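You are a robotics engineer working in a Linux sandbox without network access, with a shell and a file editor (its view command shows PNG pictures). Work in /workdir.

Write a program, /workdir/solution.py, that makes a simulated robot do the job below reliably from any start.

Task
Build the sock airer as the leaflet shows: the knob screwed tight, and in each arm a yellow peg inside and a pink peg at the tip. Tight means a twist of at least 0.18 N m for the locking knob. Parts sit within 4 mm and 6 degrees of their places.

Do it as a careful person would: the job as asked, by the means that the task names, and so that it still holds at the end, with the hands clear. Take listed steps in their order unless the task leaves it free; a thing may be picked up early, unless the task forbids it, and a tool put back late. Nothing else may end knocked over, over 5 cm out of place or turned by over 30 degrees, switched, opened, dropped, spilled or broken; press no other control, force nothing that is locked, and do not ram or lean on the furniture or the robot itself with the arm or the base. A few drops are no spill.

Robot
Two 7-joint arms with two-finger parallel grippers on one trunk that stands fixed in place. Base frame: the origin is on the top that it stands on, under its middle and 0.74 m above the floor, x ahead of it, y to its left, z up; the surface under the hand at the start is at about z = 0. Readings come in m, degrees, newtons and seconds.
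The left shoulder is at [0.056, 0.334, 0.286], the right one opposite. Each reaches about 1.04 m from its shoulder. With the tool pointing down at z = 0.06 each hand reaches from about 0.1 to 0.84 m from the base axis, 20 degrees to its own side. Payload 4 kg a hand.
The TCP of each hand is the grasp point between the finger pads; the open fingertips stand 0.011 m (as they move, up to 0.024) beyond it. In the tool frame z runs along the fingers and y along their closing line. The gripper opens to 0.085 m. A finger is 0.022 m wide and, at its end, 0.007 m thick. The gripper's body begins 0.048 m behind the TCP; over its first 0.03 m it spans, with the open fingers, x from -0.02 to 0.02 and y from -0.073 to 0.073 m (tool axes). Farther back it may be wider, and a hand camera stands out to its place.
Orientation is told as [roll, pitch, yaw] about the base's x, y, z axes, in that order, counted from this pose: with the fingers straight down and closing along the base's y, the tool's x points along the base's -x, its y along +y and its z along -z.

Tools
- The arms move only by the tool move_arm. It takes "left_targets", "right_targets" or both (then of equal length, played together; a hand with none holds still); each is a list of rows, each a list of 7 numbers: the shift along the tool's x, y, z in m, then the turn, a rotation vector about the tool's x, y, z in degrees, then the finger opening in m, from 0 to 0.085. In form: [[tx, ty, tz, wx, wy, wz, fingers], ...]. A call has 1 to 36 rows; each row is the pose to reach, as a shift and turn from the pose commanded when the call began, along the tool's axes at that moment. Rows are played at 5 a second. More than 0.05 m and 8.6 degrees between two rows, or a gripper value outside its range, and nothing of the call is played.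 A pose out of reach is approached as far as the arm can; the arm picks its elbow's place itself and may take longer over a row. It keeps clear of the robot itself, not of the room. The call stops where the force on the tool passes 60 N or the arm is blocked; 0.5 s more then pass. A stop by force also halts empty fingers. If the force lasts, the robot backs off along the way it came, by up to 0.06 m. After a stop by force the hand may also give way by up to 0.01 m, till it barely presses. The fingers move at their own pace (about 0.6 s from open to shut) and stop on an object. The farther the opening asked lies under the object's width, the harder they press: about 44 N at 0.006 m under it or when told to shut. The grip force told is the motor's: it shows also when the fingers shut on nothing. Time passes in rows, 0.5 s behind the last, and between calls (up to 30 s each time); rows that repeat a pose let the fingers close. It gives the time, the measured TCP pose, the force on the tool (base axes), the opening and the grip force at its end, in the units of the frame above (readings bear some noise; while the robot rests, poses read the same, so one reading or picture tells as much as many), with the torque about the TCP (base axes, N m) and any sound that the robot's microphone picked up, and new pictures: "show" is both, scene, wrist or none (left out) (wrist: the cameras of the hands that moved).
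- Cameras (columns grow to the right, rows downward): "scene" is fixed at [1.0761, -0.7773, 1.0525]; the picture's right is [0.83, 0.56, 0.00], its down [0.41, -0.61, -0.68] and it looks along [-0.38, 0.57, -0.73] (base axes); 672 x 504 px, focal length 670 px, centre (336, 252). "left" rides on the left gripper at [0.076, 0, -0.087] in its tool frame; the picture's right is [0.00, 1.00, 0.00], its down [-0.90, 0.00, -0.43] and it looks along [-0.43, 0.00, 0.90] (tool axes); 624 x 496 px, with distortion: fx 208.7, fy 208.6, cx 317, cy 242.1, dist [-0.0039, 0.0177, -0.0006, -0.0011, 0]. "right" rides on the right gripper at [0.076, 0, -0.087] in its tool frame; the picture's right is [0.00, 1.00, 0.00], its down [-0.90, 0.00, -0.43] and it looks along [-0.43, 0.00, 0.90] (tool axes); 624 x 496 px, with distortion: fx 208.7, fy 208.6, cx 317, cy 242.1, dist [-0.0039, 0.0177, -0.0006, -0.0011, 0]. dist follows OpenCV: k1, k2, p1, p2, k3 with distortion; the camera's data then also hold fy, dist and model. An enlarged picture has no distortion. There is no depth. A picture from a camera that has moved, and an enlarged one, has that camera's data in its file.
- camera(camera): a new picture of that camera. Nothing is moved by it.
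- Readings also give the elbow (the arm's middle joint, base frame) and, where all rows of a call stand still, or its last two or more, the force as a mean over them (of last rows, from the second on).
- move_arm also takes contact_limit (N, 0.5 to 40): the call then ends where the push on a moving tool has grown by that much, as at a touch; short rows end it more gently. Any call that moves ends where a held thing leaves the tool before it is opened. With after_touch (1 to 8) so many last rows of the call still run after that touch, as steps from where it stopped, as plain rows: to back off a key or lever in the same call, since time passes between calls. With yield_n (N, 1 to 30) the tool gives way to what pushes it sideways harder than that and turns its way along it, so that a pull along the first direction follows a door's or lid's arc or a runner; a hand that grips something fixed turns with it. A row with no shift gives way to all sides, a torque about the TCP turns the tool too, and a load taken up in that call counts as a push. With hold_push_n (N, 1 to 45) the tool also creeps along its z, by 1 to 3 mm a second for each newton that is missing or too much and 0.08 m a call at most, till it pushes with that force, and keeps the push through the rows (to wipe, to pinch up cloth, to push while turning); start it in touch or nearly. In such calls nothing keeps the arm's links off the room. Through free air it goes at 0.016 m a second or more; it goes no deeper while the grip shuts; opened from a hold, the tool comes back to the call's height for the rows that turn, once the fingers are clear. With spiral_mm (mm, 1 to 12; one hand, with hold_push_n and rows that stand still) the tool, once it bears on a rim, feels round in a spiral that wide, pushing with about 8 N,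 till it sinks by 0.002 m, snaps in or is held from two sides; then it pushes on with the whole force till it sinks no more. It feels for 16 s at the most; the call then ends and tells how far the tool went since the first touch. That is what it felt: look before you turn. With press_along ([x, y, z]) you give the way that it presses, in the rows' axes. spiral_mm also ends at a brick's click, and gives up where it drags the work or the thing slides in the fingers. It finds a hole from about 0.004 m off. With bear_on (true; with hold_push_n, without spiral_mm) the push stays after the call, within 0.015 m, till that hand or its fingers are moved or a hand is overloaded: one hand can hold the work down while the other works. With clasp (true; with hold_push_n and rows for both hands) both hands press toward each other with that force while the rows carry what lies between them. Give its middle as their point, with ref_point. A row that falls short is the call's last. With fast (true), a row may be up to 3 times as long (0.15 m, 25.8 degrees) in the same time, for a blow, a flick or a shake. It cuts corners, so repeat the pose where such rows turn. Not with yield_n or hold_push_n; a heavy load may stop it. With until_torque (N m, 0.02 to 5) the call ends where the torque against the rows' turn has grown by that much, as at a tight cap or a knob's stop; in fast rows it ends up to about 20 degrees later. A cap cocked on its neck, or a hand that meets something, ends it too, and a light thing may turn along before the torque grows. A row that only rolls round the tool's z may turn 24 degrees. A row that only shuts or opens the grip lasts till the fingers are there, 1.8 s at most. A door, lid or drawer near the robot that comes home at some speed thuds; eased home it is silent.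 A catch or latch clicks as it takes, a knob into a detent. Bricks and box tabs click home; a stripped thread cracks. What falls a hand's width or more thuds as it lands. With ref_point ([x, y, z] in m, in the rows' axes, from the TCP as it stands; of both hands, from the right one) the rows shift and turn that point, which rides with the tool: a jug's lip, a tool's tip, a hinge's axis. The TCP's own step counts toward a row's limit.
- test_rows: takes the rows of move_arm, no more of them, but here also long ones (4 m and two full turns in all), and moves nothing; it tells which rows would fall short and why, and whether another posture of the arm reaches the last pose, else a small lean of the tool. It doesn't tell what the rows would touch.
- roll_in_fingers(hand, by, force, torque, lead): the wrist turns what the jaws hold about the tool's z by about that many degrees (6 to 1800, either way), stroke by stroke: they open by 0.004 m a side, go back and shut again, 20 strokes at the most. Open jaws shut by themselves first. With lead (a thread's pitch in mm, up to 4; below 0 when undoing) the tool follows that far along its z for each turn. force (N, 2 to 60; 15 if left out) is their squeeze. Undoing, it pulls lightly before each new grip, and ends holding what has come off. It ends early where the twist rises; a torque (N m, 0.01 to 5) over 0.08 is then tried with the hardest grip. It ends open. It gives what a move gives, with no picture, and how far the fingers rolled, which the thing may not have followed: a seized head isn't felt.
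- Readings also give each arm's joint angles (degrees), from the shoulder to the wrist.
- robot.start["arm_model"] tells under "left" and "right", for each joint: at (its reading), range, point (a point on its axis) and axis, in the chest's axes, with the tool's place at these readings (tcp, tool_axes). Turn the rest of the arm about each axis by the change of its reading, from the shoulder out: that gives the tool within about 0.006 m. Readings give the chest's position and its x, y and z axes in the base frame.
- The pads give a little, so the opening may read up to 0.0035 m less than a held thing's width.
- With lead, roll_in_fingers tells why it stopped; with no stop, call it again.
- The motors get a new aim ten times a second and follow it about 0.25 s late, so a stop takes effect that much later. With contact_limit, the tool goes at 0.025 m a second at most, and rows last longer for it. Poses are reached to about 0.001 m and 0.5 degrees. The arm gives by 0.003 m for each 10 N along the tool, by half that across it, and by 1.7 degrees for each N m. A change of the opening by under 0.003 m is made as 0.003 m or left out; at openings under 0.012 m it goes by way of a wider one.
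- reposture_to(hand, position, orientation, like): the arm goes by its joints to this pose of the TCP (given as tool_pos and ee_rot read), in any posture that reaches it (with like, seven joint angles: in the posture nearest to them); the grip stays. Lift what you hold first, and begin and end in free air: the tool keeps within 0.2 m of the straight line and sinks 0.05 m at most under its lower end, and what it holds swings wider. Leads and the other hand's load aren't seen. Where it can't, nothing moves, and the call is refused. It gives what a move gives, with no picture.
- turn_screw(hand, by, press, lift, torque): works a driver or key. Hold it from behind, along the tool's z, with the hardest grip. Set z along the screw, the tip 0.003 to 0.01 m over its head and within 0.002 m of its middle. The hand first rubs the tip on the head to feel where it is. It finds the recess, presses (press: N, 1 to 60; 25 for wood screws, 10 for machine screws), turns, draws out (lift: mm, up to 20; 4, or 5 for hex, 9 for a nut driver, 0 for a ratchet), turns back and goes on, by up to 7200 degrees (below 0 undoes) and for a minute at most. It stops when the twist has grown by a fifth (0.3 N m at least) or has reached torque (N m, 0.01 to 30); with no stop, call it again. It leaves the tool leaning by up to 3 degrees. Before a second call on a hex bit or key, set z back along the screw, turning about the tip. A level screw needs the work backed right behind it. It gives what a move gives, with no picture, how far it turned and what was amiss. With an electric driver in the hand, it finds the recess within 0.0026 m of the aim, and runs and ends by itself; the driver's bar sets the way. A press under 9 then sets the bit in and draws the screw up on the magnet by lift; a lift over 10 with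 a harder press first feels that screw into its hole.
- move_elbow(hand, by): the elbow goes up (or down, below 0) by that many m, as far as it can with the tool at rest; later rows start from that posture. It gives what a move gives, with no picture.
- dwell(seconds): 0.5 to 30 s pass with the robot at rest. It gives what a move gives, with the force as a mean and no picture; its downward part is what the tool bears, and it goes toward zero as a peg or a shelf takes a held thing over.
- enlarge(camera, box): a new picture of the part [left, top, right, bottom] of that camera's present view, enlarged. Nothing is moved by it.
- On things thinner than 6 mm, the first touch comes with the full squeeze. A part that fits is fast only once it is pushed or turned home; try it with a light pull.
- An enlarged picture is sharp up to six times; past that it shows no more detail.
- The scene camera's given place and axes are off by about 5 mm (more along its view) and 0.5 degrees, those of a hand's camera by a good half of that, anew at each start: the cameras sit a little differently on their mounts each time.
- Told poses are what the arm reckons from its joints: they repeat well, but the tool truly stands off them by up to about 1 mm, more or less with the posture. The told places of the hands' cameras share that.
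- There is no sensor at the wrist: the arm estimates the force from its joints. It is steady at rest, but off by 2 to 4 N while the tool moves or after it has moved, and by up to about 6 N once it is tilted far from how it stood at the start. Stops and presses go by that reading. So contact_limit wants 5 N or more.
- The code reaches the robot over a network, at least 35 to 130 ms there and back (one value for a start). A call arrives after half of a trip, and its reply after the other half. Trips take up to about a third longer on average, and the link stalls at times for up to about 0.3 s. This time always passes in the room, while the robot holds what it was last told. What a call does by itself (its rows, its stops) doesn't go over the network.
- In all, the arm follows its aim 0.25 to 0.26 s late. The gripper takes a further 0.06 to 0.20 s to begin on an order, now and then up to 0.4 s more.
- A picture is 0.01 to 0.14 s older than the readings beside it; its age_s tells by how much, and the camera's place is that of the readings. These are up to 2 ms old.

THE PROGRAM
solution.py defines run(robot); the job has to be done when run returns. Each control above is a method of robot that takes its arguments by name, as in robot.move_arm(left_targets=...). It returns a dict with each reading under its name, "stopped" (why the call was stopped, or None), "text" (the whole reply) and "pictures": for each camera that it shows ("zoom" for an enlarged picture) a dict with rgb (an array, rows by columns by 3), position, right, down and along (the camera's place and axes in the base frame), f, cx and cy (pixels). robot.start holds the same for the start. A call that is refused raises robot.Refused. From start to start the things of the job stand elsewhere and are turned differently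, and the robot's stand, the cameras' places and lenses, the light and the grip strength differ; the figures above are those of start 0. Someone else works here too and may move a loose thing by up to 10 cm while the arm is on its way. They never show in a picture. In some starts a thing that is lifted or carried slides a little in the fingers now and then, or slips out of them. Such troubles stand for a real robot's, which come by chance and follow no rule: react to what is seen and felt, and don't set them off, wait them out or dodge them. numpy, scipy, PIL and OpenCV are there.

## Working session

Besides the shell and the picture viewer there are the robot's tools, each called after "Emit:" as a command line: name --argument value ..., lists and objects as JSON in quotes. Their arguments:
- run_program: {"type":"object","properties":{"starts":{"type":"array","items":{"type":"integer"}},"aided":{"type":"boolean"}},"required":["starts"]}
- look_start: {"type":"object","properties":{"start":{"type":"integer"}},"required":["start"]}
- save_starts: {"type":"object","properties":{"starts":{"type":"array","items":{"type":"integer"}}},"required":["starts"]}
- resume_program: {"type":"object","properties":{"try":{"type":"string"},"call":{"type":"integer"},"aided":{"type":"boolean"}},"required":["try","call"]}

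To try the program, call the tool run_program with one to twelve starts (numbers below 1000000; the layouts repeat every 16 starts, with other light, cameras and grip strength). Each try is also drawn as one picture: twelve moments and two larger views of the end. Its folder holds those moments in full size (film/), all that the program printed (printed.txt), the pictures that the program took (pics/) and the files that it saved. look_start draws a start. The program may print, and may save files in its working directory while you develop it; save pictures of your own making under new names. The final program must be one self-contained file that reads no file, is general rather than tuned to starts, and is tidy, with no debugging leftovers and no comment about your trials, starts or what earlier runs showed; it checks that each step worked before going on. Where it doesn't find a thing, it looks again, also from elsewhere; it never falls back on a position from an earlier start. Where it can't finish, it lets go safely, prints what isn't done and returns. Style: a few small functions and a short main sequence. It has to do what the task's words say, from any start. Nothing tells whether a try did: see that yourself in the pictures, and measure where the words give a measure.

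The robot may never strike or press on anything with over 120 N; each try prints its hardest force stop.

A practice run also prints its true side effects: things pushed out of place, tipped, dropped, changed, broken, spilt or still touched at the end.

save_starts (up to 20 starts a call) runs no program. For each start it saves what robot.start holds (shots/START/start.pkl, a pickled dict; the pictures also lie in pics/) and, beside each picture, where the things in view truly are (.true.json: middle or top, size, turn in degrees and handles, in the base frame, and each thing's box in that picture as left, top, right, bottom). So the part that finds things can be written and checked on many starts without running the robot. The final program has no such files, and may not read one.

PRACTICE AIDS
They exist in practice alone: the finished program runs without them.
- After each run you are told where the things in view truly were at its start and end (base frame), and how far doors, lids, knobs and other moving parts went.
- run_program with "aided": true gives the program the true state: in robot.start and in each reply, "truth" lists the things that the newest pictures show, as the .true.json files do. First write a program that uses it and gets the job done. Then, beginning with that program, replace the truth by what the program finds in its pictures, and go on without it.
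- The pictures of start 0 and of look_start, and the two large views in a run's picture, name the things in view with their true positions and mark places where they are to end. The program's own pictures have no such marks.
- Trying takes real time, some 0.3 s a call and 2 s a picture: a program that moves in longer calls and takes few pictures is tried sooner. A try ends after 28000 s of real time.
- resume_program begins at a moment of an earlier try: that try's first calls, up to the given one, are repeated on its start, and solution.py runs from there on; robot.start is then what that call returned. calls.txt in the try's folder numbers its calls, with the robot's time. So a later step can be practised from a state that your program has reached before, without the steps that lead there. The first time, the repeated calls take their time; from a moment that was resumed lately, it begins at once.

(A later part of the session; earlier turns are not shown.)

```bash
cd /workdir && cat src/50_search* src/60_plan*
```

```text
# ---------------------------------------------------------------- searching pictures for things

def outline(corners, step, closed=True):
    """For each side of a counter-clockwise polygon in mm: points along it, and the way that it faces."""
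    corners = np.array(corners, float)[:, :2]
    return [(np.linspace(a, b, 2 * int(np.ceil(np.linalg.norm(b - a) / step)) + 1)[1::2] * MM,
             np.degrees(np.arctan2(a[0] - b[0], b[1] - a[1])))
            for a, b in zip(corners, np.roll(corners, -1, axis=0)[:None if closed else -1])]


class Chart:
    """The views laid flat at one height: for 24 directions, how surely the tone falls that way in each cell."""

    def __init__(self, views, blocking, z, centre, half, cell, slack):
        x, y = (np.arange(c - h, c + h, cell) for c, h in zip(centre, half))
        self.cell, self.grid = cell, np.stack(np.broadcast_arrays(x[:, None], y, z), axis=2)
        total, weight = np.zeros((24, len(x), len(y)), np.float32), np.full((len(x), len(y)), 1e-3, np.float32)
        for view in views:
            uv = view.project(self.grid)
            free = view.shows(uv) * (1 - sample(view.cover([*view.hands, *blocking], 0.004).astype(np.float32), uv))
            free *= unit(view.eye - self.grid)[..., 2] ** 3
            tone = sample(view.tone, uv)
            fall = -cv2.Sobel(tone, -1, 0, 1) / 8, -cv2.Sobel(tone, -1, 1, 0) / 8
            size = np.hypot(*fall) + 1e-6
            sure = size ** 2 / (size ** 2 + 0.05 ** 2)
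            for k, angle in enumerate(np.radians(np.arange(0, 360, 15), dtype=np.float32)):
                aligned = ramp((fall[0] * np.cos(angle) + fall[1] * np.sin(angle)) / size, 0.88, 0.97)
                total[k] += free * cv2.dilate(sure * aligned, np.ones((slack, slack)))
            weight += free
        self.edges = total / weight

    def matches(self, sides, yaws, apart, count):
        """The places and turns at which an outline fits best, as (score, pose)."""
        pad = int(max(np.linalg.norm(points, axis=1).max() for points, _ in sides) / self.cell) + 2
        edges, (rows, columns) = np.pad(self.edges, ((0, 0), (pad, pad), (pad, pad))), self.edges.shape[1:]
        best, turned = np.zeros((2, rows, columns), np.float32)
        for yaw in yaws:
            score = 0
            for points, facing in sides:
                layer = edges[round((facing + yaw) / 15) % 24]
                cells = np.rint(points @ turn(Z, yaw)[:2, :2].T / self.cell).astype(int) + pad
                score = score + np.sqrt(sum(layer[i:i + rows, j:j + columns] for i, j in cells) / len(cells))
            turned[score > best] = yaw
            best = np.maximum(best, score)
        smooth, found = cv2.GaussianBlur(best, (0, 0), 1.2), []
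        for _ in range(count):
            at = np.unravel_index(smooth.argmax(), smooth.shape)
            found.append((best[at] / len(sides), upright(self.grid[at] * [1, 1, 0], turned[at])))
            smooth[np.linalg.norm(self.grid - self.grid[at], axis=2) < apart] = 0
        return found


Fixture = namedtuple("Fixture", "solid sides yaws flips")
FIXTURES = {
    "leaflet": Fixture(LEAFLET, outline([(-20, -212), (0, -210), (0, -70), (0, 70), (0, 210), (-20, 212)], 16, False),
                       range(-100, 101, 2), [0]),
    "stand": Fixture(STAND, outline(lathe((80, 0)), 30), [0], [0]),
    "peg tray": Fixture(PEG_TRAY, outline(rect(-138.5, 138.5, 113.5, 0), 25), range(0, 180, 2), [0, 180]),
    "arm tray": Fixture(ARM_TRAY, outline(rect(-148.5, 148.5, 98.5, 0), 25), range(0, 180, 2), [0, 180]),
}


def standing(mm, degrees):
    """Stiffness of the prior on a thing that stands on the table."""
    return spring((mm, mm, 0.3), (0.1, 0.1, degrees))


def find_fixture(fixture, chart, views, others):
    """The best fit of a fixture among the places where the chart shows its outline."""
    starts = [T @ upright((0, 0, 0), flip) for _, T in chart.matches(fixture.sides, fixture.yaws, 0.03, 3)
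              for flip in fixture.flips]
    return best_fit(Body(fixture.solid, starts[0]), starts, views, others, standing(10, 5), 6.0)


BAR_SIDES = outline([(-56, -8), (0, -8), (56, -8), (56, 8), (0, 8), (-56, 8)], 8)
UPRIGHT = np.array([turn(Z, yaw) for yaw in range(0, 180, 4)])
ATTITUDES = np.array([turn(Z, yaw) @ turn(Y, pitch) @ turn(Z, roll) for pitch in range(0, 181, 15)
                      for yaw in range(0, 360 if pitch % 180 else 1, 15) for roll in range(0, 180, 15)])


def blobs(view, colour, known):
    """The patches of a colour that no known body explains, each as its pixels, with their area in mm2."""
    labels, _ = ndimage.label(view.mask(colour) & ~view.cover([*view.hands, *known], 0.002))
    patches = [np.c_[x, y] for y, x in ndimage.value_indices(labels, ignore_value=0).values()]
    return [(uv, len(uv) / view.pixels_per_mm(view.ground(uv.mean(axis=0), 0.03)) ** 2) for uv in patches]


def sightings(kind, view, known, centre):
    """Rough poses at which a wide view may show a part of this kind, the likeliest first."""
    if kind.colour:
        least, most = (25, 2500) if kind.solid is PEG else (500, 12000)
        spots = [view.ground(uv.mean(axis=0), 0.03) for uv, area in blobs(view, kind.colour, known) if least < area < most]
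        spots = sorted(spots, key=lambda spot: np.linalg.norm(spot - centre))
        return [pose(spot) for spot in spots if np.linalg.norm(spot - centre) < 0.35]
    chart = Chart([view], known, 0.025, centre[:2], (0.3, 0.3), 0.0025, 5)
    return [shifted(T, Z * 0.025) for score, T in chart.matches(BAR_SIDES, range(0, 180, 3), 0.025, 10) if score > 0.6]


def along_ray(view, point, z):
    return view.ground(view.project(point), z)


def bar_guesses(view, rough, others):
    """Poses of an arm that is seen as a light bar: the best for either end first and for each face up."""
    lies = [*itertools.product((-30, 0, 30), (-25, 0, 25), [0.02]), (0, 0, 0.009), (0, 0, 0.033), (0, -12, 0.02), (0, 12, 0.02)]
    for end, face in itertools.product((0, 180), (0, 90, 180, 270)):
        slid = []
        for (roll, pitch, z), yaw in itertools.product(lies, (-4, 0, 4)):
            R = rough[:3, :3] @ turn(Z, end + yaw) @ turn(Y, pitch) @ turn(X, face + roll)
            slid += slide(Body(ARM, pose(along_ray(view, rough[:3, 3], z), R) @ pose((-0.0504, 0, -0.005))), view, others, 12.5)
        yield from (found.T for found in sorted(slid, key=lambda found: -found.evidence)[:3])


def patch_at(view, colour, point, others):
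    """The pixels of the patch of a colour that lies at a point."""
    patches = [uv for uv, area in blobs(view, colour, [body for body in others if body.colour == colour]) if area > 20]
    return min(patches, key=lambda uv: np.linalg.norm(uv - view.project(point), axis=1).min() - 0.1 * np.sqrt(len(uv)),
               default=np.zeros((0, 2)))


def patch_guesses(kind, view, patch, attitudes, count):
    """Poses of a part, in some of the given attitudes, whose outline would be like that of a patch."""
    sight = pointing(view.eye, view.rays(patch.mean(axis=0)))
    angles = np.radians(np.arange(0, 360, 15))
    ways = np.c_[np.cos(angles), np.sin(angles)]
    rays = view.rays(patch) @ sight[:3, :3]
    seen = ((rays[:, :2] / rays[:, 2:]) @ ways.T).max(axis=0)
    corners = kind.solid.corners[ConvexHull(kind.solid.corners).vertices] - kind.solid.middle
    turned = corners @ attitudes.transpose(0, 2, 1)
    model = (turned @ (sight[:3, :2] @ ways.T)).max(axis=1)
    resting = (0.004 - turned[..., 2].min(axis=1) - view.eye[2]) / sight[2, 2]
    distance = np.minimum(model.mean(axis=1) / seen.mean(), resting + 0.004)
    misfit = seen * distance[:, None] - model
    shift = misfit @ ways / (len(ways) / 2)
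    misfit = np.sqrt(np.mean((misfit - shift @ ways.T) ** 2, axis=1)) + 0.01 * np.abs(resting - distance)
    for _ in range(count):
        i = misfit.argmin()
        yield pose(apply(sight, np.r_[shift[i], distance[i]]), attitudes[i]) @ pose(-kind.solid.middle)
        for spin in kind.spins:
            misfit[np.einsum("nij,ij->n", attitudes, attitudes[i] @ spin[:3, :3]) > 1 + 2 * np.cos(np.radians(22))] = np.inf


def resting_fit(part, view, others):
    """Fits a loose part, and again at the distance from the camera at which it rests on what lies beneath."""
    part = part.at(fit(part, [view], others, spring((4, 4, 8), 12, view.T[:3, :3]), 2.0).T)
    ray = unit(part.middle - view.eye) * MM
    depth = min(range(-9, 10), key=lambda d: abs(clearance(part.at(shifted(part.T, d * ray)), others, 0.01)) / MM + 0.3 * abs(d))
    return fit(part.at(shifted(part.T, depth * ray)), [view], others, spring((4, 4, 1), 6, view.T[:3, :3]), 1.5)


def slot_fits(peg, view, patch, others):
    """The fit of a peg in the slot of the peg holder that its patch is seen at, if there is one."""
    head = view.ground(patch.mean(axis=0), (HOLDER_TOP + 8) * MM)
    slots = [tray.T @ upright(np.r_[slot, HOLDER_TOP] * MM, 90) for tray in others if tray.solid is PEG_TRAY for slot in SLOTS]
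    return [refit(peg.at(T), view, others, spring((3, 3, 0.3), (1, 1, 5)), 5)
            for T in slots if np.linalg.norm(head - apply(T, Z * 0.008)) < 0.01]


def identify(kind, view, rough, others, likely=None):
    """The best fit of a part of this kind to what an enlarged view shows at a rough place or a likely pose."""
    def resting(starts):
        fits = (resting_fit(part.at(T), view, others) for T in starts)
        return [found for found in fits if clearance(part.at(found.T), others, 0) > -0.004
                and (kind.colour or found.seen > 140 and found.weakest > 0.42)]

    def merit(found):
        flat, sunk = np.abs(found.T[2, :3]).max() > 0.99, -clearance(part.at(found.T), others, -MM)
        return found.evidence * found.score * (1.3 if flat else 1) * (1 - sunk / 0.015)

    part = Part(kind, rough)
    patch = patch_at(view, kind.colour, rough[:3, 3], others) if kind.colour else None
    if kind.colour and not len(patch):
        return Fit(rough)
    for found in slot_fits(part, view, patch, others) if kind.solid is PEG else ():
        if found.score > 0.42 and found.covered > 0.85:
            return found
    fits = [] if likely is None else resting([refit(part.at(likely), view, others, spring(4, 5), 6).T])
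    if not any(found.score > 0.82 and found.covered > 0.9 for found in fits):
        fits += resting([*patch_guesses(kind, view, patch, UPRIGHT, 2), *patch_guesses(kind, view, patch, ATTITUDES, 12)]
                        if kind.colour else bar_guesses(view, rough, others))
    return max(fits, key=merit, default=Fit(rough))
# ---------------------------------------------------------------- planning grips

HOVER, TIGHTEST, ROOMY = 0.06, 0.7 * MM, 4 * MM
Fingers = namedtuple("Fingers", "cost opening")
Pickup = namedtuple("Pickup", "cost part hand grasp opening away")
Delivery = namedtuple("Delivery", "cost seat spin opening short")
Handover = namedtuple("Handover", "cost grasp opening release place")


def cheapest(bounds, option_at):
    """The cheapest option that holds up, given an array of lower bounds on the options' costs."""
    best = None
    for flat in np.argsort(bounds, axis=None):
        index = np.unravel_index(flat, bounds.shape)
        if bounds[index] >= (best.cost if best else np.inf):
            break
        option = option_at(*index)
        if option and (best is None or option.cost < best.cost):
            best = option
    return best


@lru_cache(maxsize=None)
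def sound(kind, index):
    """Whether in one of a kind's grasps nothing but the pads touches the part."""
    grasp = kind.grasps[index]
    return clearance(Body(gripper(grasp.width + 2), pose(Z) @ grasp.T), [Body(kind.solid, pose(Z))], MM) > 0.2 * MM


def finger_room(T, width, part, others, spares=(14, 9, 5)):
    """The opening at which the fingers best get to a grip on a part and away again, if there is one."""
    def least(opening, bodies, distances):
        return min(clearance(Body(gripper(min(opening, OPEN)), back(T, d)), bodies, ROOMY) for d in distances)

    shut, way, options = least(width, others, [0]), (0, 0.008, 0.018, 0.035, HOVER), []
    for spare in spares if shut > TIGHTEST else ():
        room = min(shut, least(width + spare, others, way))
        if room > TIGHTEST and least(width + spare, [part], way[1:4]) > TIGHTEST:
            options.append(Fingers(3 * ramp(-room, -ROOMY, -TIGHTEST) + ramp(-spare, -14, -5) ** 2 * 2, width + spare))
            if room == shut:
                break
    return min(options, default=None)


def exits(part, others):
    """The shifts after which a part can rise freely: none or, where something is over it, a little up and then aside."""
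    def room(shift, body):
        return separation(part.at(shifted(part.T, shift)), [body], ROOMY)

    def free(lift, aside, margin):
        sliding, rising = np.linspace(lift, aside, 4), np.linspace(aside + Z * 0.004, aside + Z * 0.052, 9)
        return all(all(room(shift, body) > min(resting, 0) - 0.5 * MM for shift in sliding)
                   and all(room(shift, body) > min(max(resting, raised), margin) - 0.5 * MM for shift in rising)
                   for body, resting, raised in near)

    near = [(body, room(0 * Z, body), room(Z * 0.004, body)) for body in others if separation(part, [body], 0.07) < 0.07]
    ways = [(Z * lift, turn(Z, way) @ (reach, 0, lift))
            for reach, lift in itertools.product((0.016, 0.032), (0.0015, 0.011)) for way in range(0, 360, 45)]
    for margin in (ROOMY, MM):
        if free(0 * Z, 0 * Z, margin):
            return [(0 * Z, 0 * Z)]
        if found := list(itertools.islice((way for way in ways if free(*way, margin)), 4)):
            return found
    return []


def way_out(T, width, part, shifts, others):
    """The poses by which a gripped part comes free: through one of its exits, up, and back. None if it is stuck."""
    hold = inverse(T) @ part.T
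    for (lift, aside), rise in itertools.product(shifts, (0.04, 0.012)):
        rising = [shifted(T, aside + Z * rise * share) for share in (0, 0.15, 0.4, 1)]
        drawing = [back(rising[-1], HOVER * share) for share in (0.15, 0.4, 0.7, 1)]
        if (all(clearance(part.at(P @ hold), others, ROOMY) > TIGHTEST for P in drawing)
                and all(clearance(Body(gripper(width), P), others, ROOMY) > TIGHTEST for P in rising + drawing)):
            return [shifted(T, lift), rising[0], rising[-1], drawing[-1]]
    return None


def limbs_clear(hand, poses, others):
    """The limbs in the first posture that goes through the poses and keeps them off the others, or None."""
    others = [body for body in others if body is not hand.column]
    for q in hand.postures(poses)[:3]:
        limbs = hand.limbs(q)
        if all(clearance(limb, others, 0.02) > 0.015 for limb in limbs):
            return limbs
    return None


def turning_cost(T, poses):
    """A small cost for how far the tool has to turn from a pose to each of some others."""
    return np.arccos(np.clip((np.einsum("ij,nij->n", T[:3, :3], poses[:, :3, :3]) - 1) / 2, -1, 1)) / 6


def failure_cost(T, poses):
    """A cost for gripping near a pose at which a grip has failed, and more for gripping in the same way."""
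    distance = np.linalg.norm(poses[:, :3, 3] - T[:3, 3], axis=1)
    alike = (poses[:, :3, 2] @ T[:3, 2] > 0.98) & (np.abs(poses[:, :3, 1] @ T[:3, 1]) > 0.95)
    return 1.0 * (distance < 0.03) + 3.0 * (alike & (distance < 0.015))


class Planner:
    """Chooses how parts of one kind get from where they lie to the free seats, the farthest seat first."""

    def __init__(self, room, kind):
        self.room, self.kind = room, kind
        source = np.mean([part.middle for part in room.lying(kind)] or [room.stand.middle], axis=0)
        shoulder = min((hand.kinematics.shoulder for hand in room.hands), key=lambda s: np.linalg.norm(s - source))
        seats = sorted(room.free_seats(kind), key=lambda seat: -np.linalg.norm(seat.T[:3, 3] - shoulder))
        self.targets = [(seat, spin, 0.8 * rank) for rank, seat in enumerate(seats) for spin in kind.spins]
        self.deliveries = {}

    def obstacles(self, hand, part):
        return [*self.room.besides(part), *hand.other.parked_bodies, hand.column]

    def delivery_bounds(self, hand, grips):
        """For tool poses in the part's frame, a lower bound on the cost of bringing it to each target."""
        return np.array([hand.kinematics.strain(seat.T @ spin @ grips) + rank for seat, spin, rank in self.targets]).T

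    def delivery_to(self, hand, part, grip, width, seat, spin, cost=0.0):
        """How a part held in a grip goes into a seat: all the way or, a peg, nearly so."""
        others = self.obstacles(hand, part)
        for short in self.kind.shorts:
            placed = part.at(shifted(seat.T @ spin, Z * short))
            T = placed.T @ grip
            fingers = finger_room(T, width, placed, others)
            if (fingers and all(clearance(Body(gripper(width), shifted(T, Z * z)), others, ROOMY) > TIGHTEST for z in (0.015, 0.035))
                    and limbs_clear(hand, [shifted(T, Z * 0.07), T, back(T, HOVER)], others)):
                return Delivery(cost + fingers.cost + 300 * (short - self.kind.shorts[0]), seat, spin, fingers.opening, short)
        return None

    def delivery(self, hand, part, grip, width):
        """The best way into any seat for a part held in a grip, if there is one."""
        bounds = self.delivery_bounds(hand, grip[None])[0]
        return cheapest(bounds, lambda i: self.delivery_to(hand, part, grip, width, *self.targets[i][:2], bounds[i]))

    def grasp_delivery(self, hand, part, index):
        if (hand, index) not in self.deliveries:
            grasp = self.kind.grasps[index]
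            self.deliveries[hand, index] = self.delivery(hand, part, grasp.T, grasp.width)
        return self.deliveries[hand, index]

    def meeting(self, giver, part, given, taken):
        """A pose of the part high over the table at which both hands reach their grips on it."""
        apart = unit(taken[:3, 2] - given[:3, 2])
        between = unit(np.cross(apart, np.cross(taken[:3, 2] + given[:3, 2] + 0.01 * given[:3, 0], apart)))
        across = Y * np.sign(giver.kinematics.shoulder[1])
        R = np.c_[across, -Z, np.cross(across, -Z)] @ np.array([apart, between, np.cross(apart, between)])
        things = self.room.besides(part)
        for pitch, x, yaw, z in itertools.product((0, -30, 30, -60, 60), (0.5, 0.42), (0, -25, 25), (0.27, 0.36)):
            place = pose((x, 0, z), turn(Z, yaw) @ turn(Y, pitch) @ R) @ pose(-(given[:3, 3] + taken[:3, 3]) / 2)
            bodies = []
            for hand, T in ((giver, place @ given), (giver.other, place @ taken)):
                limbs = limbs_clear(hand, [back(T, HOVER), T], things + bodies)
                if limbs is None or clearance(Body(gripper(OPEN), T), things, 0.04) < 0.03:
                    break
                bodies += [*limbs, Body(gripper(OPEN), T)]
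            else:
                return place
        return None

    def handover(self, giver, part, given, width):
        """How the other hand takes over a part that is held in a grip, in a way that suits a seat."""
        def option_at(index):
            grasp, aloft = self.kind.grasps[index], part.at(pose(Z))
            G, T = aloft.T @ given, aloft.T @ grasp.T
            taking = sound(self.kind, index) and finger_room(T, grasp.width, aloft, [Body(gripper(width), G)], (20, 14))
            giving = taking and finger_room(G, width, aloft, [Body(gripper(grasp.width), T)], (14, 9))
            delivery = giving and self.grasp_delivery(giver.other, part, index)
            place = self.meeting(giver, part, given, grasp.T) if delivery else None
            if place is not None:
                return Handover(grasp.cost + taking.cost + giving.cost + delivery.cost, grasp, taking.opening, giving.opening, place)
            return None

        grips, costs = self.kind.grasp_table
        bounds = costs + self.delivery_bounds(giver.other, grips).min(axis=1)
        crowded = (grips[:, :3, 2] @ given[:3, 2] > 0.6) | (np.linalg.norm(grips[:, :3, 3] - given[:3, 3], axis=1) < 0.02)
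        bounds[crowded] = np.inf
        bounds[bounds > np.sort(bounds)[min(250, len(bounds) - 1)]] = np.inf
        return cheapest(bounds + 0.7, option_at)

    def pickup(self, parts, stay=None):
        """The best grip on any of the parts; stay is a hand that hovers over one and should go on from there."""
        grips, costs = self.kind.grasp_table
        hands = self.room.hands
        reaching = np.array([[costs + hand.kinematics.strain(part.T @ grips) + 0.5 * (hand is not self.room.busy)
                              + turning_cost(hand.T, part.T @ grips) * (40 if hand is stay else 1) + 4 * (stay is hand.other)
                              + sum(failure_cost(T, part.T @ grips) for T in self.room.failed_grips)
                              for hand in hands] for part in parts])

        @lru_cache(maxsize=None)
        def exits_of(part):
            return exits(part, self.room.besides(part))

        @lru_cache(maxsize=None)
        def lifting(p, h, g):
            part, hand, grasp = parts[p], hands[h], self.kind.grasps[g]
            T, others = part.T @ grasp.T, self.obstacles(hand, part)
            fingers = exits_of(part) and sound(self.kind, g) and finger_room(T, grasp.width, part, others)
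            away = fingers and way_out(T, grasp.width, part, exits_of(part), others)
            if away and limbs_clear(hand, [back(T, HOVER), T, away[-1]], others):
                return Pickup(reaching[p, h, g] + fingers.cost, part, hand, grasp, fingers.opening, away)
            return None

        def direct(p, h, g):
            onward = lifting(p, h, g) and self.grasp_delivery(hands[h], parts[p], g)
            return onward and lifting(p, h, g)._replace(cost=lifting(p, h, g).cost + onward.cost)

        def passed(p, h, g):
            grasp = self.kind.grasps[g]
            if not lifting(p, h, g) or (p, h, grasp.family) in tried:
                return None
            tried.add((p, h, grasp.family))
            onward = self.handover(hands[h], parts[p], grasp.T, grasp.width)
            return onward and lifting(p, h, g)._replace(cost=lifting(p, h, g).cost + onward.cost + 4)

        tried = set()
        best = cheapest(reaching + [self.delivery_bounds(hand, grips).min(axis=1) for hand in hands], direct)
        if best is None or best.cost > 9:
            bounds = reaching + 7
            other = cheapest(np.where(bounds < (best.cost if best else np.inf), bounds, np.inf), passed)
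            best = min(filter(None, (best, other)), key=lambda option: option.cost, default=None)
        return best
```

```bash
cd /workdir && cat src/70_room*
```

```text
# ---------------------------------------------------------------- what stands where

HOME, HOME_WHEN_DRIVEN, CROOKED = 2.0 * MM, 3.2 * MM, 2.5
TRAYS = {"arm tray": [ARMS], "peg tray": [HUBS, KNOBS, YELLOW_PEGS, PINK_PEGS]}


def credible(body, found):
    return found.score > (0.42 if body.solid is PEG else 0.55) and found.seen > 35


class Room:
    """The hands, and the things on the table as they were last seen."""

    def __init__(self, robot):
        readings = dict(robot.start)
        self.hands = left, right = Hand(robot, readings, "left"), Hand(robot, readings, "right")
        left.other, right.other, self.busy = right, left, left
        self.fixtures, self.loose, self.seats = {}, [], []
        self.leads, self.failed_grips, self.surveys, self.stale = [], [], 0, True

    @property
    def stand(self):
        return self.fixtures["stand"]

    @property
    def things(self):
        return [*self.fixtures.values(), *self.loose, *self.seated(*KINDS)]

    def besides(self, *bodies):
        return [thing for thing in self.things if thing not in bodies]

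    def lying(self, kind):
        return [part for part in self.loose if part.kind is kind]

    def seated(self, *kinds):
        return [seat.part for seat in self.seats if seat.kind in kinds and seat.part]

    def doubted(self, part):
        return sum(np.linalg.norm(T[:3, 3] - part.middle) < 0.03 for T in self.failed_grips) > 1

    def unseen(self, kind):
        """How many parts of a kind are neither on the airer nor known to lie somewhere."""
        return kind.count - len(self.seated(kind)) - sum(not self.doubted(part) for part in self.lying(kind))

    def unfinished(self, kind):
        return kind.count - sum(seat.home for seat in self.seats if seat.kind is kind)

    def free_seats(self, kind):
        return [seat for seat in self.seats if seat.kind is kind and not seat.part]

    def add_seats(self, kind):
        """Notes the seats that the parts fitted so far offer to a kind."""
        if kind is HUBS or kind is KNOBS:
            self.seats.append(Seat(kind, self.stand, (0, 0, COLLAR_TOP + (HUB_HEIGHT + BAR_HEIGHT) * (kind is KNOBS))))
        elif kind is ARMS:
            self.seats += [Seat(kind, *self.seated(HUBS), (SOCKET_RADIUS, 0, HUB_HEIGHT), 60 * k) for k in range(6)]
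        else:
            hole = INNER_HOLE if kind is YELLOW_PEGS else OUTER_HOLE
            self.seats += [Seat(kind, arm, (hole, 0, BAR_HEIGHT)) for arm in self.seated(ARMS)]

    def move(self, body, T):
        """Gives a body of the airer a new place and heading; what sits on it goes along."""
        T = levelled(T, body.T[2, 3])
        for seat in self.seats:
            if seat.holder is body and seat.part:
                self.move(seat.part, T @ inverse(body.T) @ seat.part.T)
        body.T = T

    def park(self, hand):
        if gap(hand.T, hand.lookout())[0] > 0.01:
            hand.travel(hand.lookout(), self.things)

    def go(self, hand, T, opening=None, onward=()):
        """Takes one hand to a pose, with the other out of its way."""
        self.park(hand.other)
        self.busy = hand
        hand.travel(T, self.things, opening, onward)

    def view_from(self, point, distance, choice=0, **options):
        """Brings a camera near a point, from another side for each choice, and gives its hand."""
        def handiness(hand):
            return bool(hand.held), abs(np.linalg.norm(hand.kinematics.shoulder - point) - 0.5)

        for hand in sorted(self.hands, key=handiness):
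            vantages = list(itertools.islice(hand.vantages(point, distance, self.things, **options), 3 * choice + 1))
            if vantages:
                self.go(hand, vantages[-1], OPEN)
                return hand
        raise Trouble("no camera gets there")


def find_fixtures(room):
    """Looks over the whole table with both hands for the leaflet, the stand and the trays."""
    views, found = [], {}
    for stops in (((0, 0), (35, 0), (35, 25)), ((-30, 0), (15, 25), (55, 0))):
        for hand, stop in itertools.product(room.hands, stops):
            room.go(hand, hand.lookout(*stop))
            views.append(hand.look())
        chart, found = Chart(views, (), 0.008, (0.45, 0), (0.48, 0.76), 0.004, 3), {}
        for name, fixture in FIXTURES.items():
            best = find_fixture(fixture, chart, views, [*found.values(), *room.seated(*KINDS)])
            if best.score > 0.35:
                found[name] = Body(fixture.solid, levelled(best.T, 0))
        if len(found) == len(FIXTURES):
            break
    moved = {name: body for name, body in found.items()
             if name not in room.fixtures or gap(body.T, room.fixtures[name].T)[0] > 0.008}
    if "stand" in moved and "stand" in room.fixtures:
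        follow_stand(room, moved.pop("stand").T[:3, 3])
    room.fixtures.update(moved)
    if "stand" not in room.fixtures:
        raise Trouble("the stand is not to be seen")


def follow_stand(room, position):
    """Moves the airer to where its stand is now seen, and measures how it has turned."""
    def evidence(yaw):
        motion = room.stand.T @ upright((0, 0, 0), yaw) @ inverse(room.stand.T)
        return sum(found.evidence for part in room.seated(HUBS, ARMS) for found in slide(part.at(motion @ part.T), view, (), 2.5))

    room.move(room.stand, pose(position, room.stand.T[:3, :3]))
    top = apply(room.stand.T, Z * 0.13)
    view = room.view_from(top, 0.26).look(top, 0.14)
    room.move(room.stand, refit(room.stand, view, room.seated(*KINDS), standing(5, 0.1), 8).T)
    room.move(room.stand, room.stand.T @ upright((0, 0, 0), max(sorted(range(-30, 30), key=abs), key=evidence)))


def measure_hexagon(room, views):
    """Turns the bare stand as its hexagon shows in the views."""
    T = room.stand.T
    starts = [T @ upright((0, 0, 0), yaw) for yaw in range(-30, 30, 10)]
    found = best_fit(Body(HEXAGON, T), starts, views, [Body(STUD, T), *room.loose], standing(1, 10), 1.0)
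    if found.score > 0.5:
        room.move(room.stand, upright(T[:3, 3], yaw_of(found.T)))


def white_of(stand, views):
    """The colour that the stand's white foot has in the views, of brightness one."""
    points = apply(stand.T, lathe((35, 14), (50, 13), (65, 11)) * MM)
    colours = np.vstack([sample(view.image, view.project(points)[None])[0][
        view.shows(view.project(points)) & ~hidden(points, view.eye, view.hands, 0.005)] for view in views])
    colours = colours[(colours.max(axis=1) < 245) & (np.ptp(colours, axis=1) < 0.25 * colours.max(axis=1))]
    return np.median(colours / colours.mean(axis=1, keepdims=True), axis=0) if len(colours) > 10 else np.ones(3)


def calibrate_camera(room, hand):
    """Measures the stand from three sides, and with it how the hand's camera sits and how it tints."""
    point, views, sides = apply(room.stand.T, Z * 0.125), [], []
    for apart in (0, 100, 100, 50, 50):
        vantages = (T for T in hand.vantages(point, 0.2, room.things) if all(gap(T, B)[1] > apart for B in sides))
        if len(sides) < 3 and (T := next(vantages, None)) is not None:
            room.go(hand, T)
            sides.append(T)
            views.append(hand.look(point, 0.06))
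    if not views:
        raise Trouble("no camera gets to the stand")
    mount, T = calibrate(room.stand, views, spring((10, 10, 0.2), 0.05))
    if fit(room.stand.at(T), views, (), standing(0.1, 0.1), 0.4).score < 0.55:
        raise Trouble("the stand is not where it was")
    room.move(room.stand, T)
    hand.mount, hand.white, hand.calibrated = mount, white_of(room.stand, views), True
    measure_hexagon(room, views)


def explore(room, point, kinds, choice):
    """Looks at the table round a point and notes the parts of these kinds that are not yet known."""
    hand = room.view_from(point, 0.36, choice)
    wide = hand.look()
    for tray in (room.fixtures[name] for name in TRAYS if name in room.fixtures):
        if np.linalg.norm(tray.middle - point) < 0.15:
            found = refit(tray, hand.look(tray.middle, 0.16), room.besides(tray), standing(5, 2), 8)
            tray.T = levelled(found.T, 0) if found.score > 0.35 else tray.T
    for kind in kinds:
        known = [body for body in room.things if body.solid is LEAFLET or getattr(body, "kind", None) is kind]
        for rough in sightings(kind, wide, known, point) if room.unseen(kind) > 0 else ():
            if room.unseen(kind) > 0:
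                found = identify(kind, hand.look(rough[:3, 3], kind.solid.radius + 0.018), rough, room.things)
                part = Part(kind, found.T)
                if credible(part, found) and (kind.colour or found.score > 0.62):
                    room.loose.append(part)


def get_bearings(room):
    """Finds the fixtures, and at first also how the cameras sit."""
    room.stale = True
    find_fixtures(room)
    for hand in room.hands[::-1]:
        if not hand.calibrated:
            calibrate_camera(room, hand)


def survey(room, kind):
    """Finds the loose parts anew: in the trays, where they were last seen and, till one of a kind is found, all over."""
    leads, room.leads = room.leads + [(part.middle, part.kind) for part in room.loose], []
    room.loose, choice, room.surveys, room.stale = [], room.surveys % 3, room.surveys + 1, False
    grid = np.array([(x, y, 0) for x in (0.22, 0.45, 0.68) for y in (-0.5, -0.25, 0, 0.25, 0.5)])
    last = next((point for point, other in leads if other is kind), room.stand.middle)
    grid = sorted([last * [1, 1, 0], *grid], key=lambda point: np.linalg.norm(point - last))
    places = [(room.fixtures[name].middle, kinds, False) for name, kinds in TRAYS.items() if name in room.fixtures]
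    places += [(point * [1, 1, 0], [other], False) for point, other in leads] + [(point, [kind], True) for point in grid]
    visited = []
    for point, kinds, afield in places:
        kinds = [other for other in kinds if room.unseen(other) > 0
                 and not any(other in seen and np.linalg.norm(point - there) < 0.1 for there, seen in visited)]
        if kinds and not (afield and room.unseen(kind) < room.unfinished(kind)):
            visited.append((point, kinds))
            with contextlib.suppress(Trouble):
                explore(room, point, kinds, choice)


def measure_loose(room, hand, part):
    """Looks at a lying part from close by, unless the airer hides it from there."""
    view, others = hand.look(part.middle, part.solid.radius + 0.018), room.besides(part)
    if fit(part, [view], others, spring(0.1, 0.1), 0.2).seen < 45:
        return
    found = identify(part.kind, view, upright(part.middle, yaw_of(part.T)), others, part.T)
    if not credible(part, found):
        raise Trouble(f"the {part.kind.name} is not where it was")
    part.T = found.T


def held_fit(part, tool, opening, view, others):
    """Fits a part in the fingers: as it was held or, where that fails to explain the view, slid and swung between the pads."""
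    R, pads = tool[:3, :3], apply(tool, Z * (fingertip(opening) - 6) * MM)
    found = refit(part, view, others, spring((2, 1.5, 2), (1.5, 3, 1.5), R), 4)
    if found.score > (0.55 if part.colour else 0.7) and found.covered > 0.9:
        return found
    poses = [swung(part.T, pads, R[:, 1], way * angle) for way in (1, -1) for angle in range(6, 97, 6)]
    poses += [swung(part.T, part.middle, part.T[:3, 0], angle) for angle in (-28, 28) if part.kind is ARMS]
    moved = refit(part, view, others, spring((3, 1.5, 3), 3, R), 10, poses)
    return moved if moved.evidence > found.evidence + 4 else found


def measure_held(room, hand, looking=None):
    """Looks how the part sits in a hand's fingers, with that hand's camera or another's; tells whether it is seen there."""
    part = hand.held
    view = (looking or hand).look(part.middle, part.solid.radius + 0.015)
    found = held_fit(part, hand.T, hand.opening, view, room.besides(part))
    seen = found.score > (0.45 if part.colour else 0.55) and found.covered > 0.8
    if seen:
        part.T = found.T
        hand.take(part)
    return seen


def swivels(body):
    """Other poses that an arm can take in its socket."""
    return [body.T @ upright((0, 0, 0), angle) for angle in (-7.5, -5, -2.5, 2.5, 5, 7.5) if body.solid is ARM]


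def measure_seat(room, hand, seat):
    """Looks at the body that offers a seat; tells whether it was found about where it should be."""
    holder = seat.holder
    view = hand.look(seat.T[:3, 3] + Z * seat.kind.entry * (holder is room.stand), 0.035 if holder is room.stand else 0.05)
    stiffness = spring((2, 2, 0.7), (0.5, 0.5, 0.1 if holder is room.stand else 2))
    found = refit(holder, view, room.besides(holder), stiffness, 6, swivels(holder))
    if not credible(holder, found):
        return False
    T = upright(apply(found.T, seat.place[:3, 3]), yaw_of(found.T)) @ pose(-seat.place[:3, 3])
    room.move(room.stand, shifted(room.stand.T, T[:3, 3] - holder.T[:3, 3]))
    room.move(holder, T)
    if seat.kind is HUBS and not seat.part:
        measure_hexagon(room, [view])
    return True


def seated_fit(part, home, view, others):
    """Fits a part that stands in its seat, at home or higher."""
    fits = []
    for height in np.arange(0, part.kind.entry, 0.008):
        start = shifted(home, Z * height)
        fits.append(refit(part.at(start), view, others, spring(4, (1.5, 2, 4), home[:3, :3]), 8, swivels(part.at(start))))
        if fits[-1].score > 0.75 and fits[-1].covered > 0.95:
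            break
    return max(fits, key=lambda found: found.evidence)


def inspect(room, seat, hand=None):
    """Looks how a part sits in its seat, if need be from other sides, and notes whether it is home."""
    part, seat.home = seat.part, False
    for choice in range(3):
        hand = hand if hand and not choice else room.view_from(seat.T[:3, 3], 0.2, choice, pitches=(-25, -40))
        if choice:
            measure_seat(room, hand, seat)
        home = seat.T @ seat.offset(part.T).spin
        found = seated_fit(part, home, hand.look(part.middle, part.solid.radius + 0.015), room.besides(part))
        offset = seat.offset(found.T)
        if credible(part, found) and found.covered > 0.85 and offset.aside < 0.01 and offset.above > -0.005:
            seat.home = offset.above < (HOME_WHEN_DRIVEN if seat.drives else HOME) and offset.angle < 10
            part.T = levelled(found.T, home[2, 3]) if seat.home else found.T
            return hand
    room.leads.append((part.middle, part.kind))
    seat.part, seat.drives = None, 0
    raise Trouble(f"the {part.kind.name} is not in its seat")


def review(room):
    """Looks down on the airer, notes how its arms stand and inspects every part that is not plainly there."""
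    top = apply(room.stand.T, Z * 0.14)
    view, doubtful = room.view_from(top, 0.25).look(top, 0.135), []
    for seat in room.seats:
        if seat.part and seat.kind is not HUBS:
            found = refit(seat.part, view, room.besides(seat.part), spring((3, 3, 1), (1, 3, 3)), 6, swivels(seat.part))
            if not credible(seat.part, found):
                doubtful.append(seat)
            elif seat.kind is ARMS:
                room.move(seat.part, found.T)
            else:
                seat.part.T = levelled(found.T, seat.part.T[2, 3])
    for seat in doubtful:
        inspect(room, seat)


def crooked_arms(room):
    """The arms' seats in which the arm has swung from the way that the others show, each with the pose that it should have."""
    seats = [seat for seat in room.seats if seat.kind is ARMS]
    angles = np.array([yaw_of(inverse(seat.T) @ seat.part.T) for seat in seats])
    return [(seat, seat.part.T @ upright((0, 0, 0), -angle))
            for seat, angle in zip(seats, angles - np.median(angles)) if abs(angle) > CROOKED]
```

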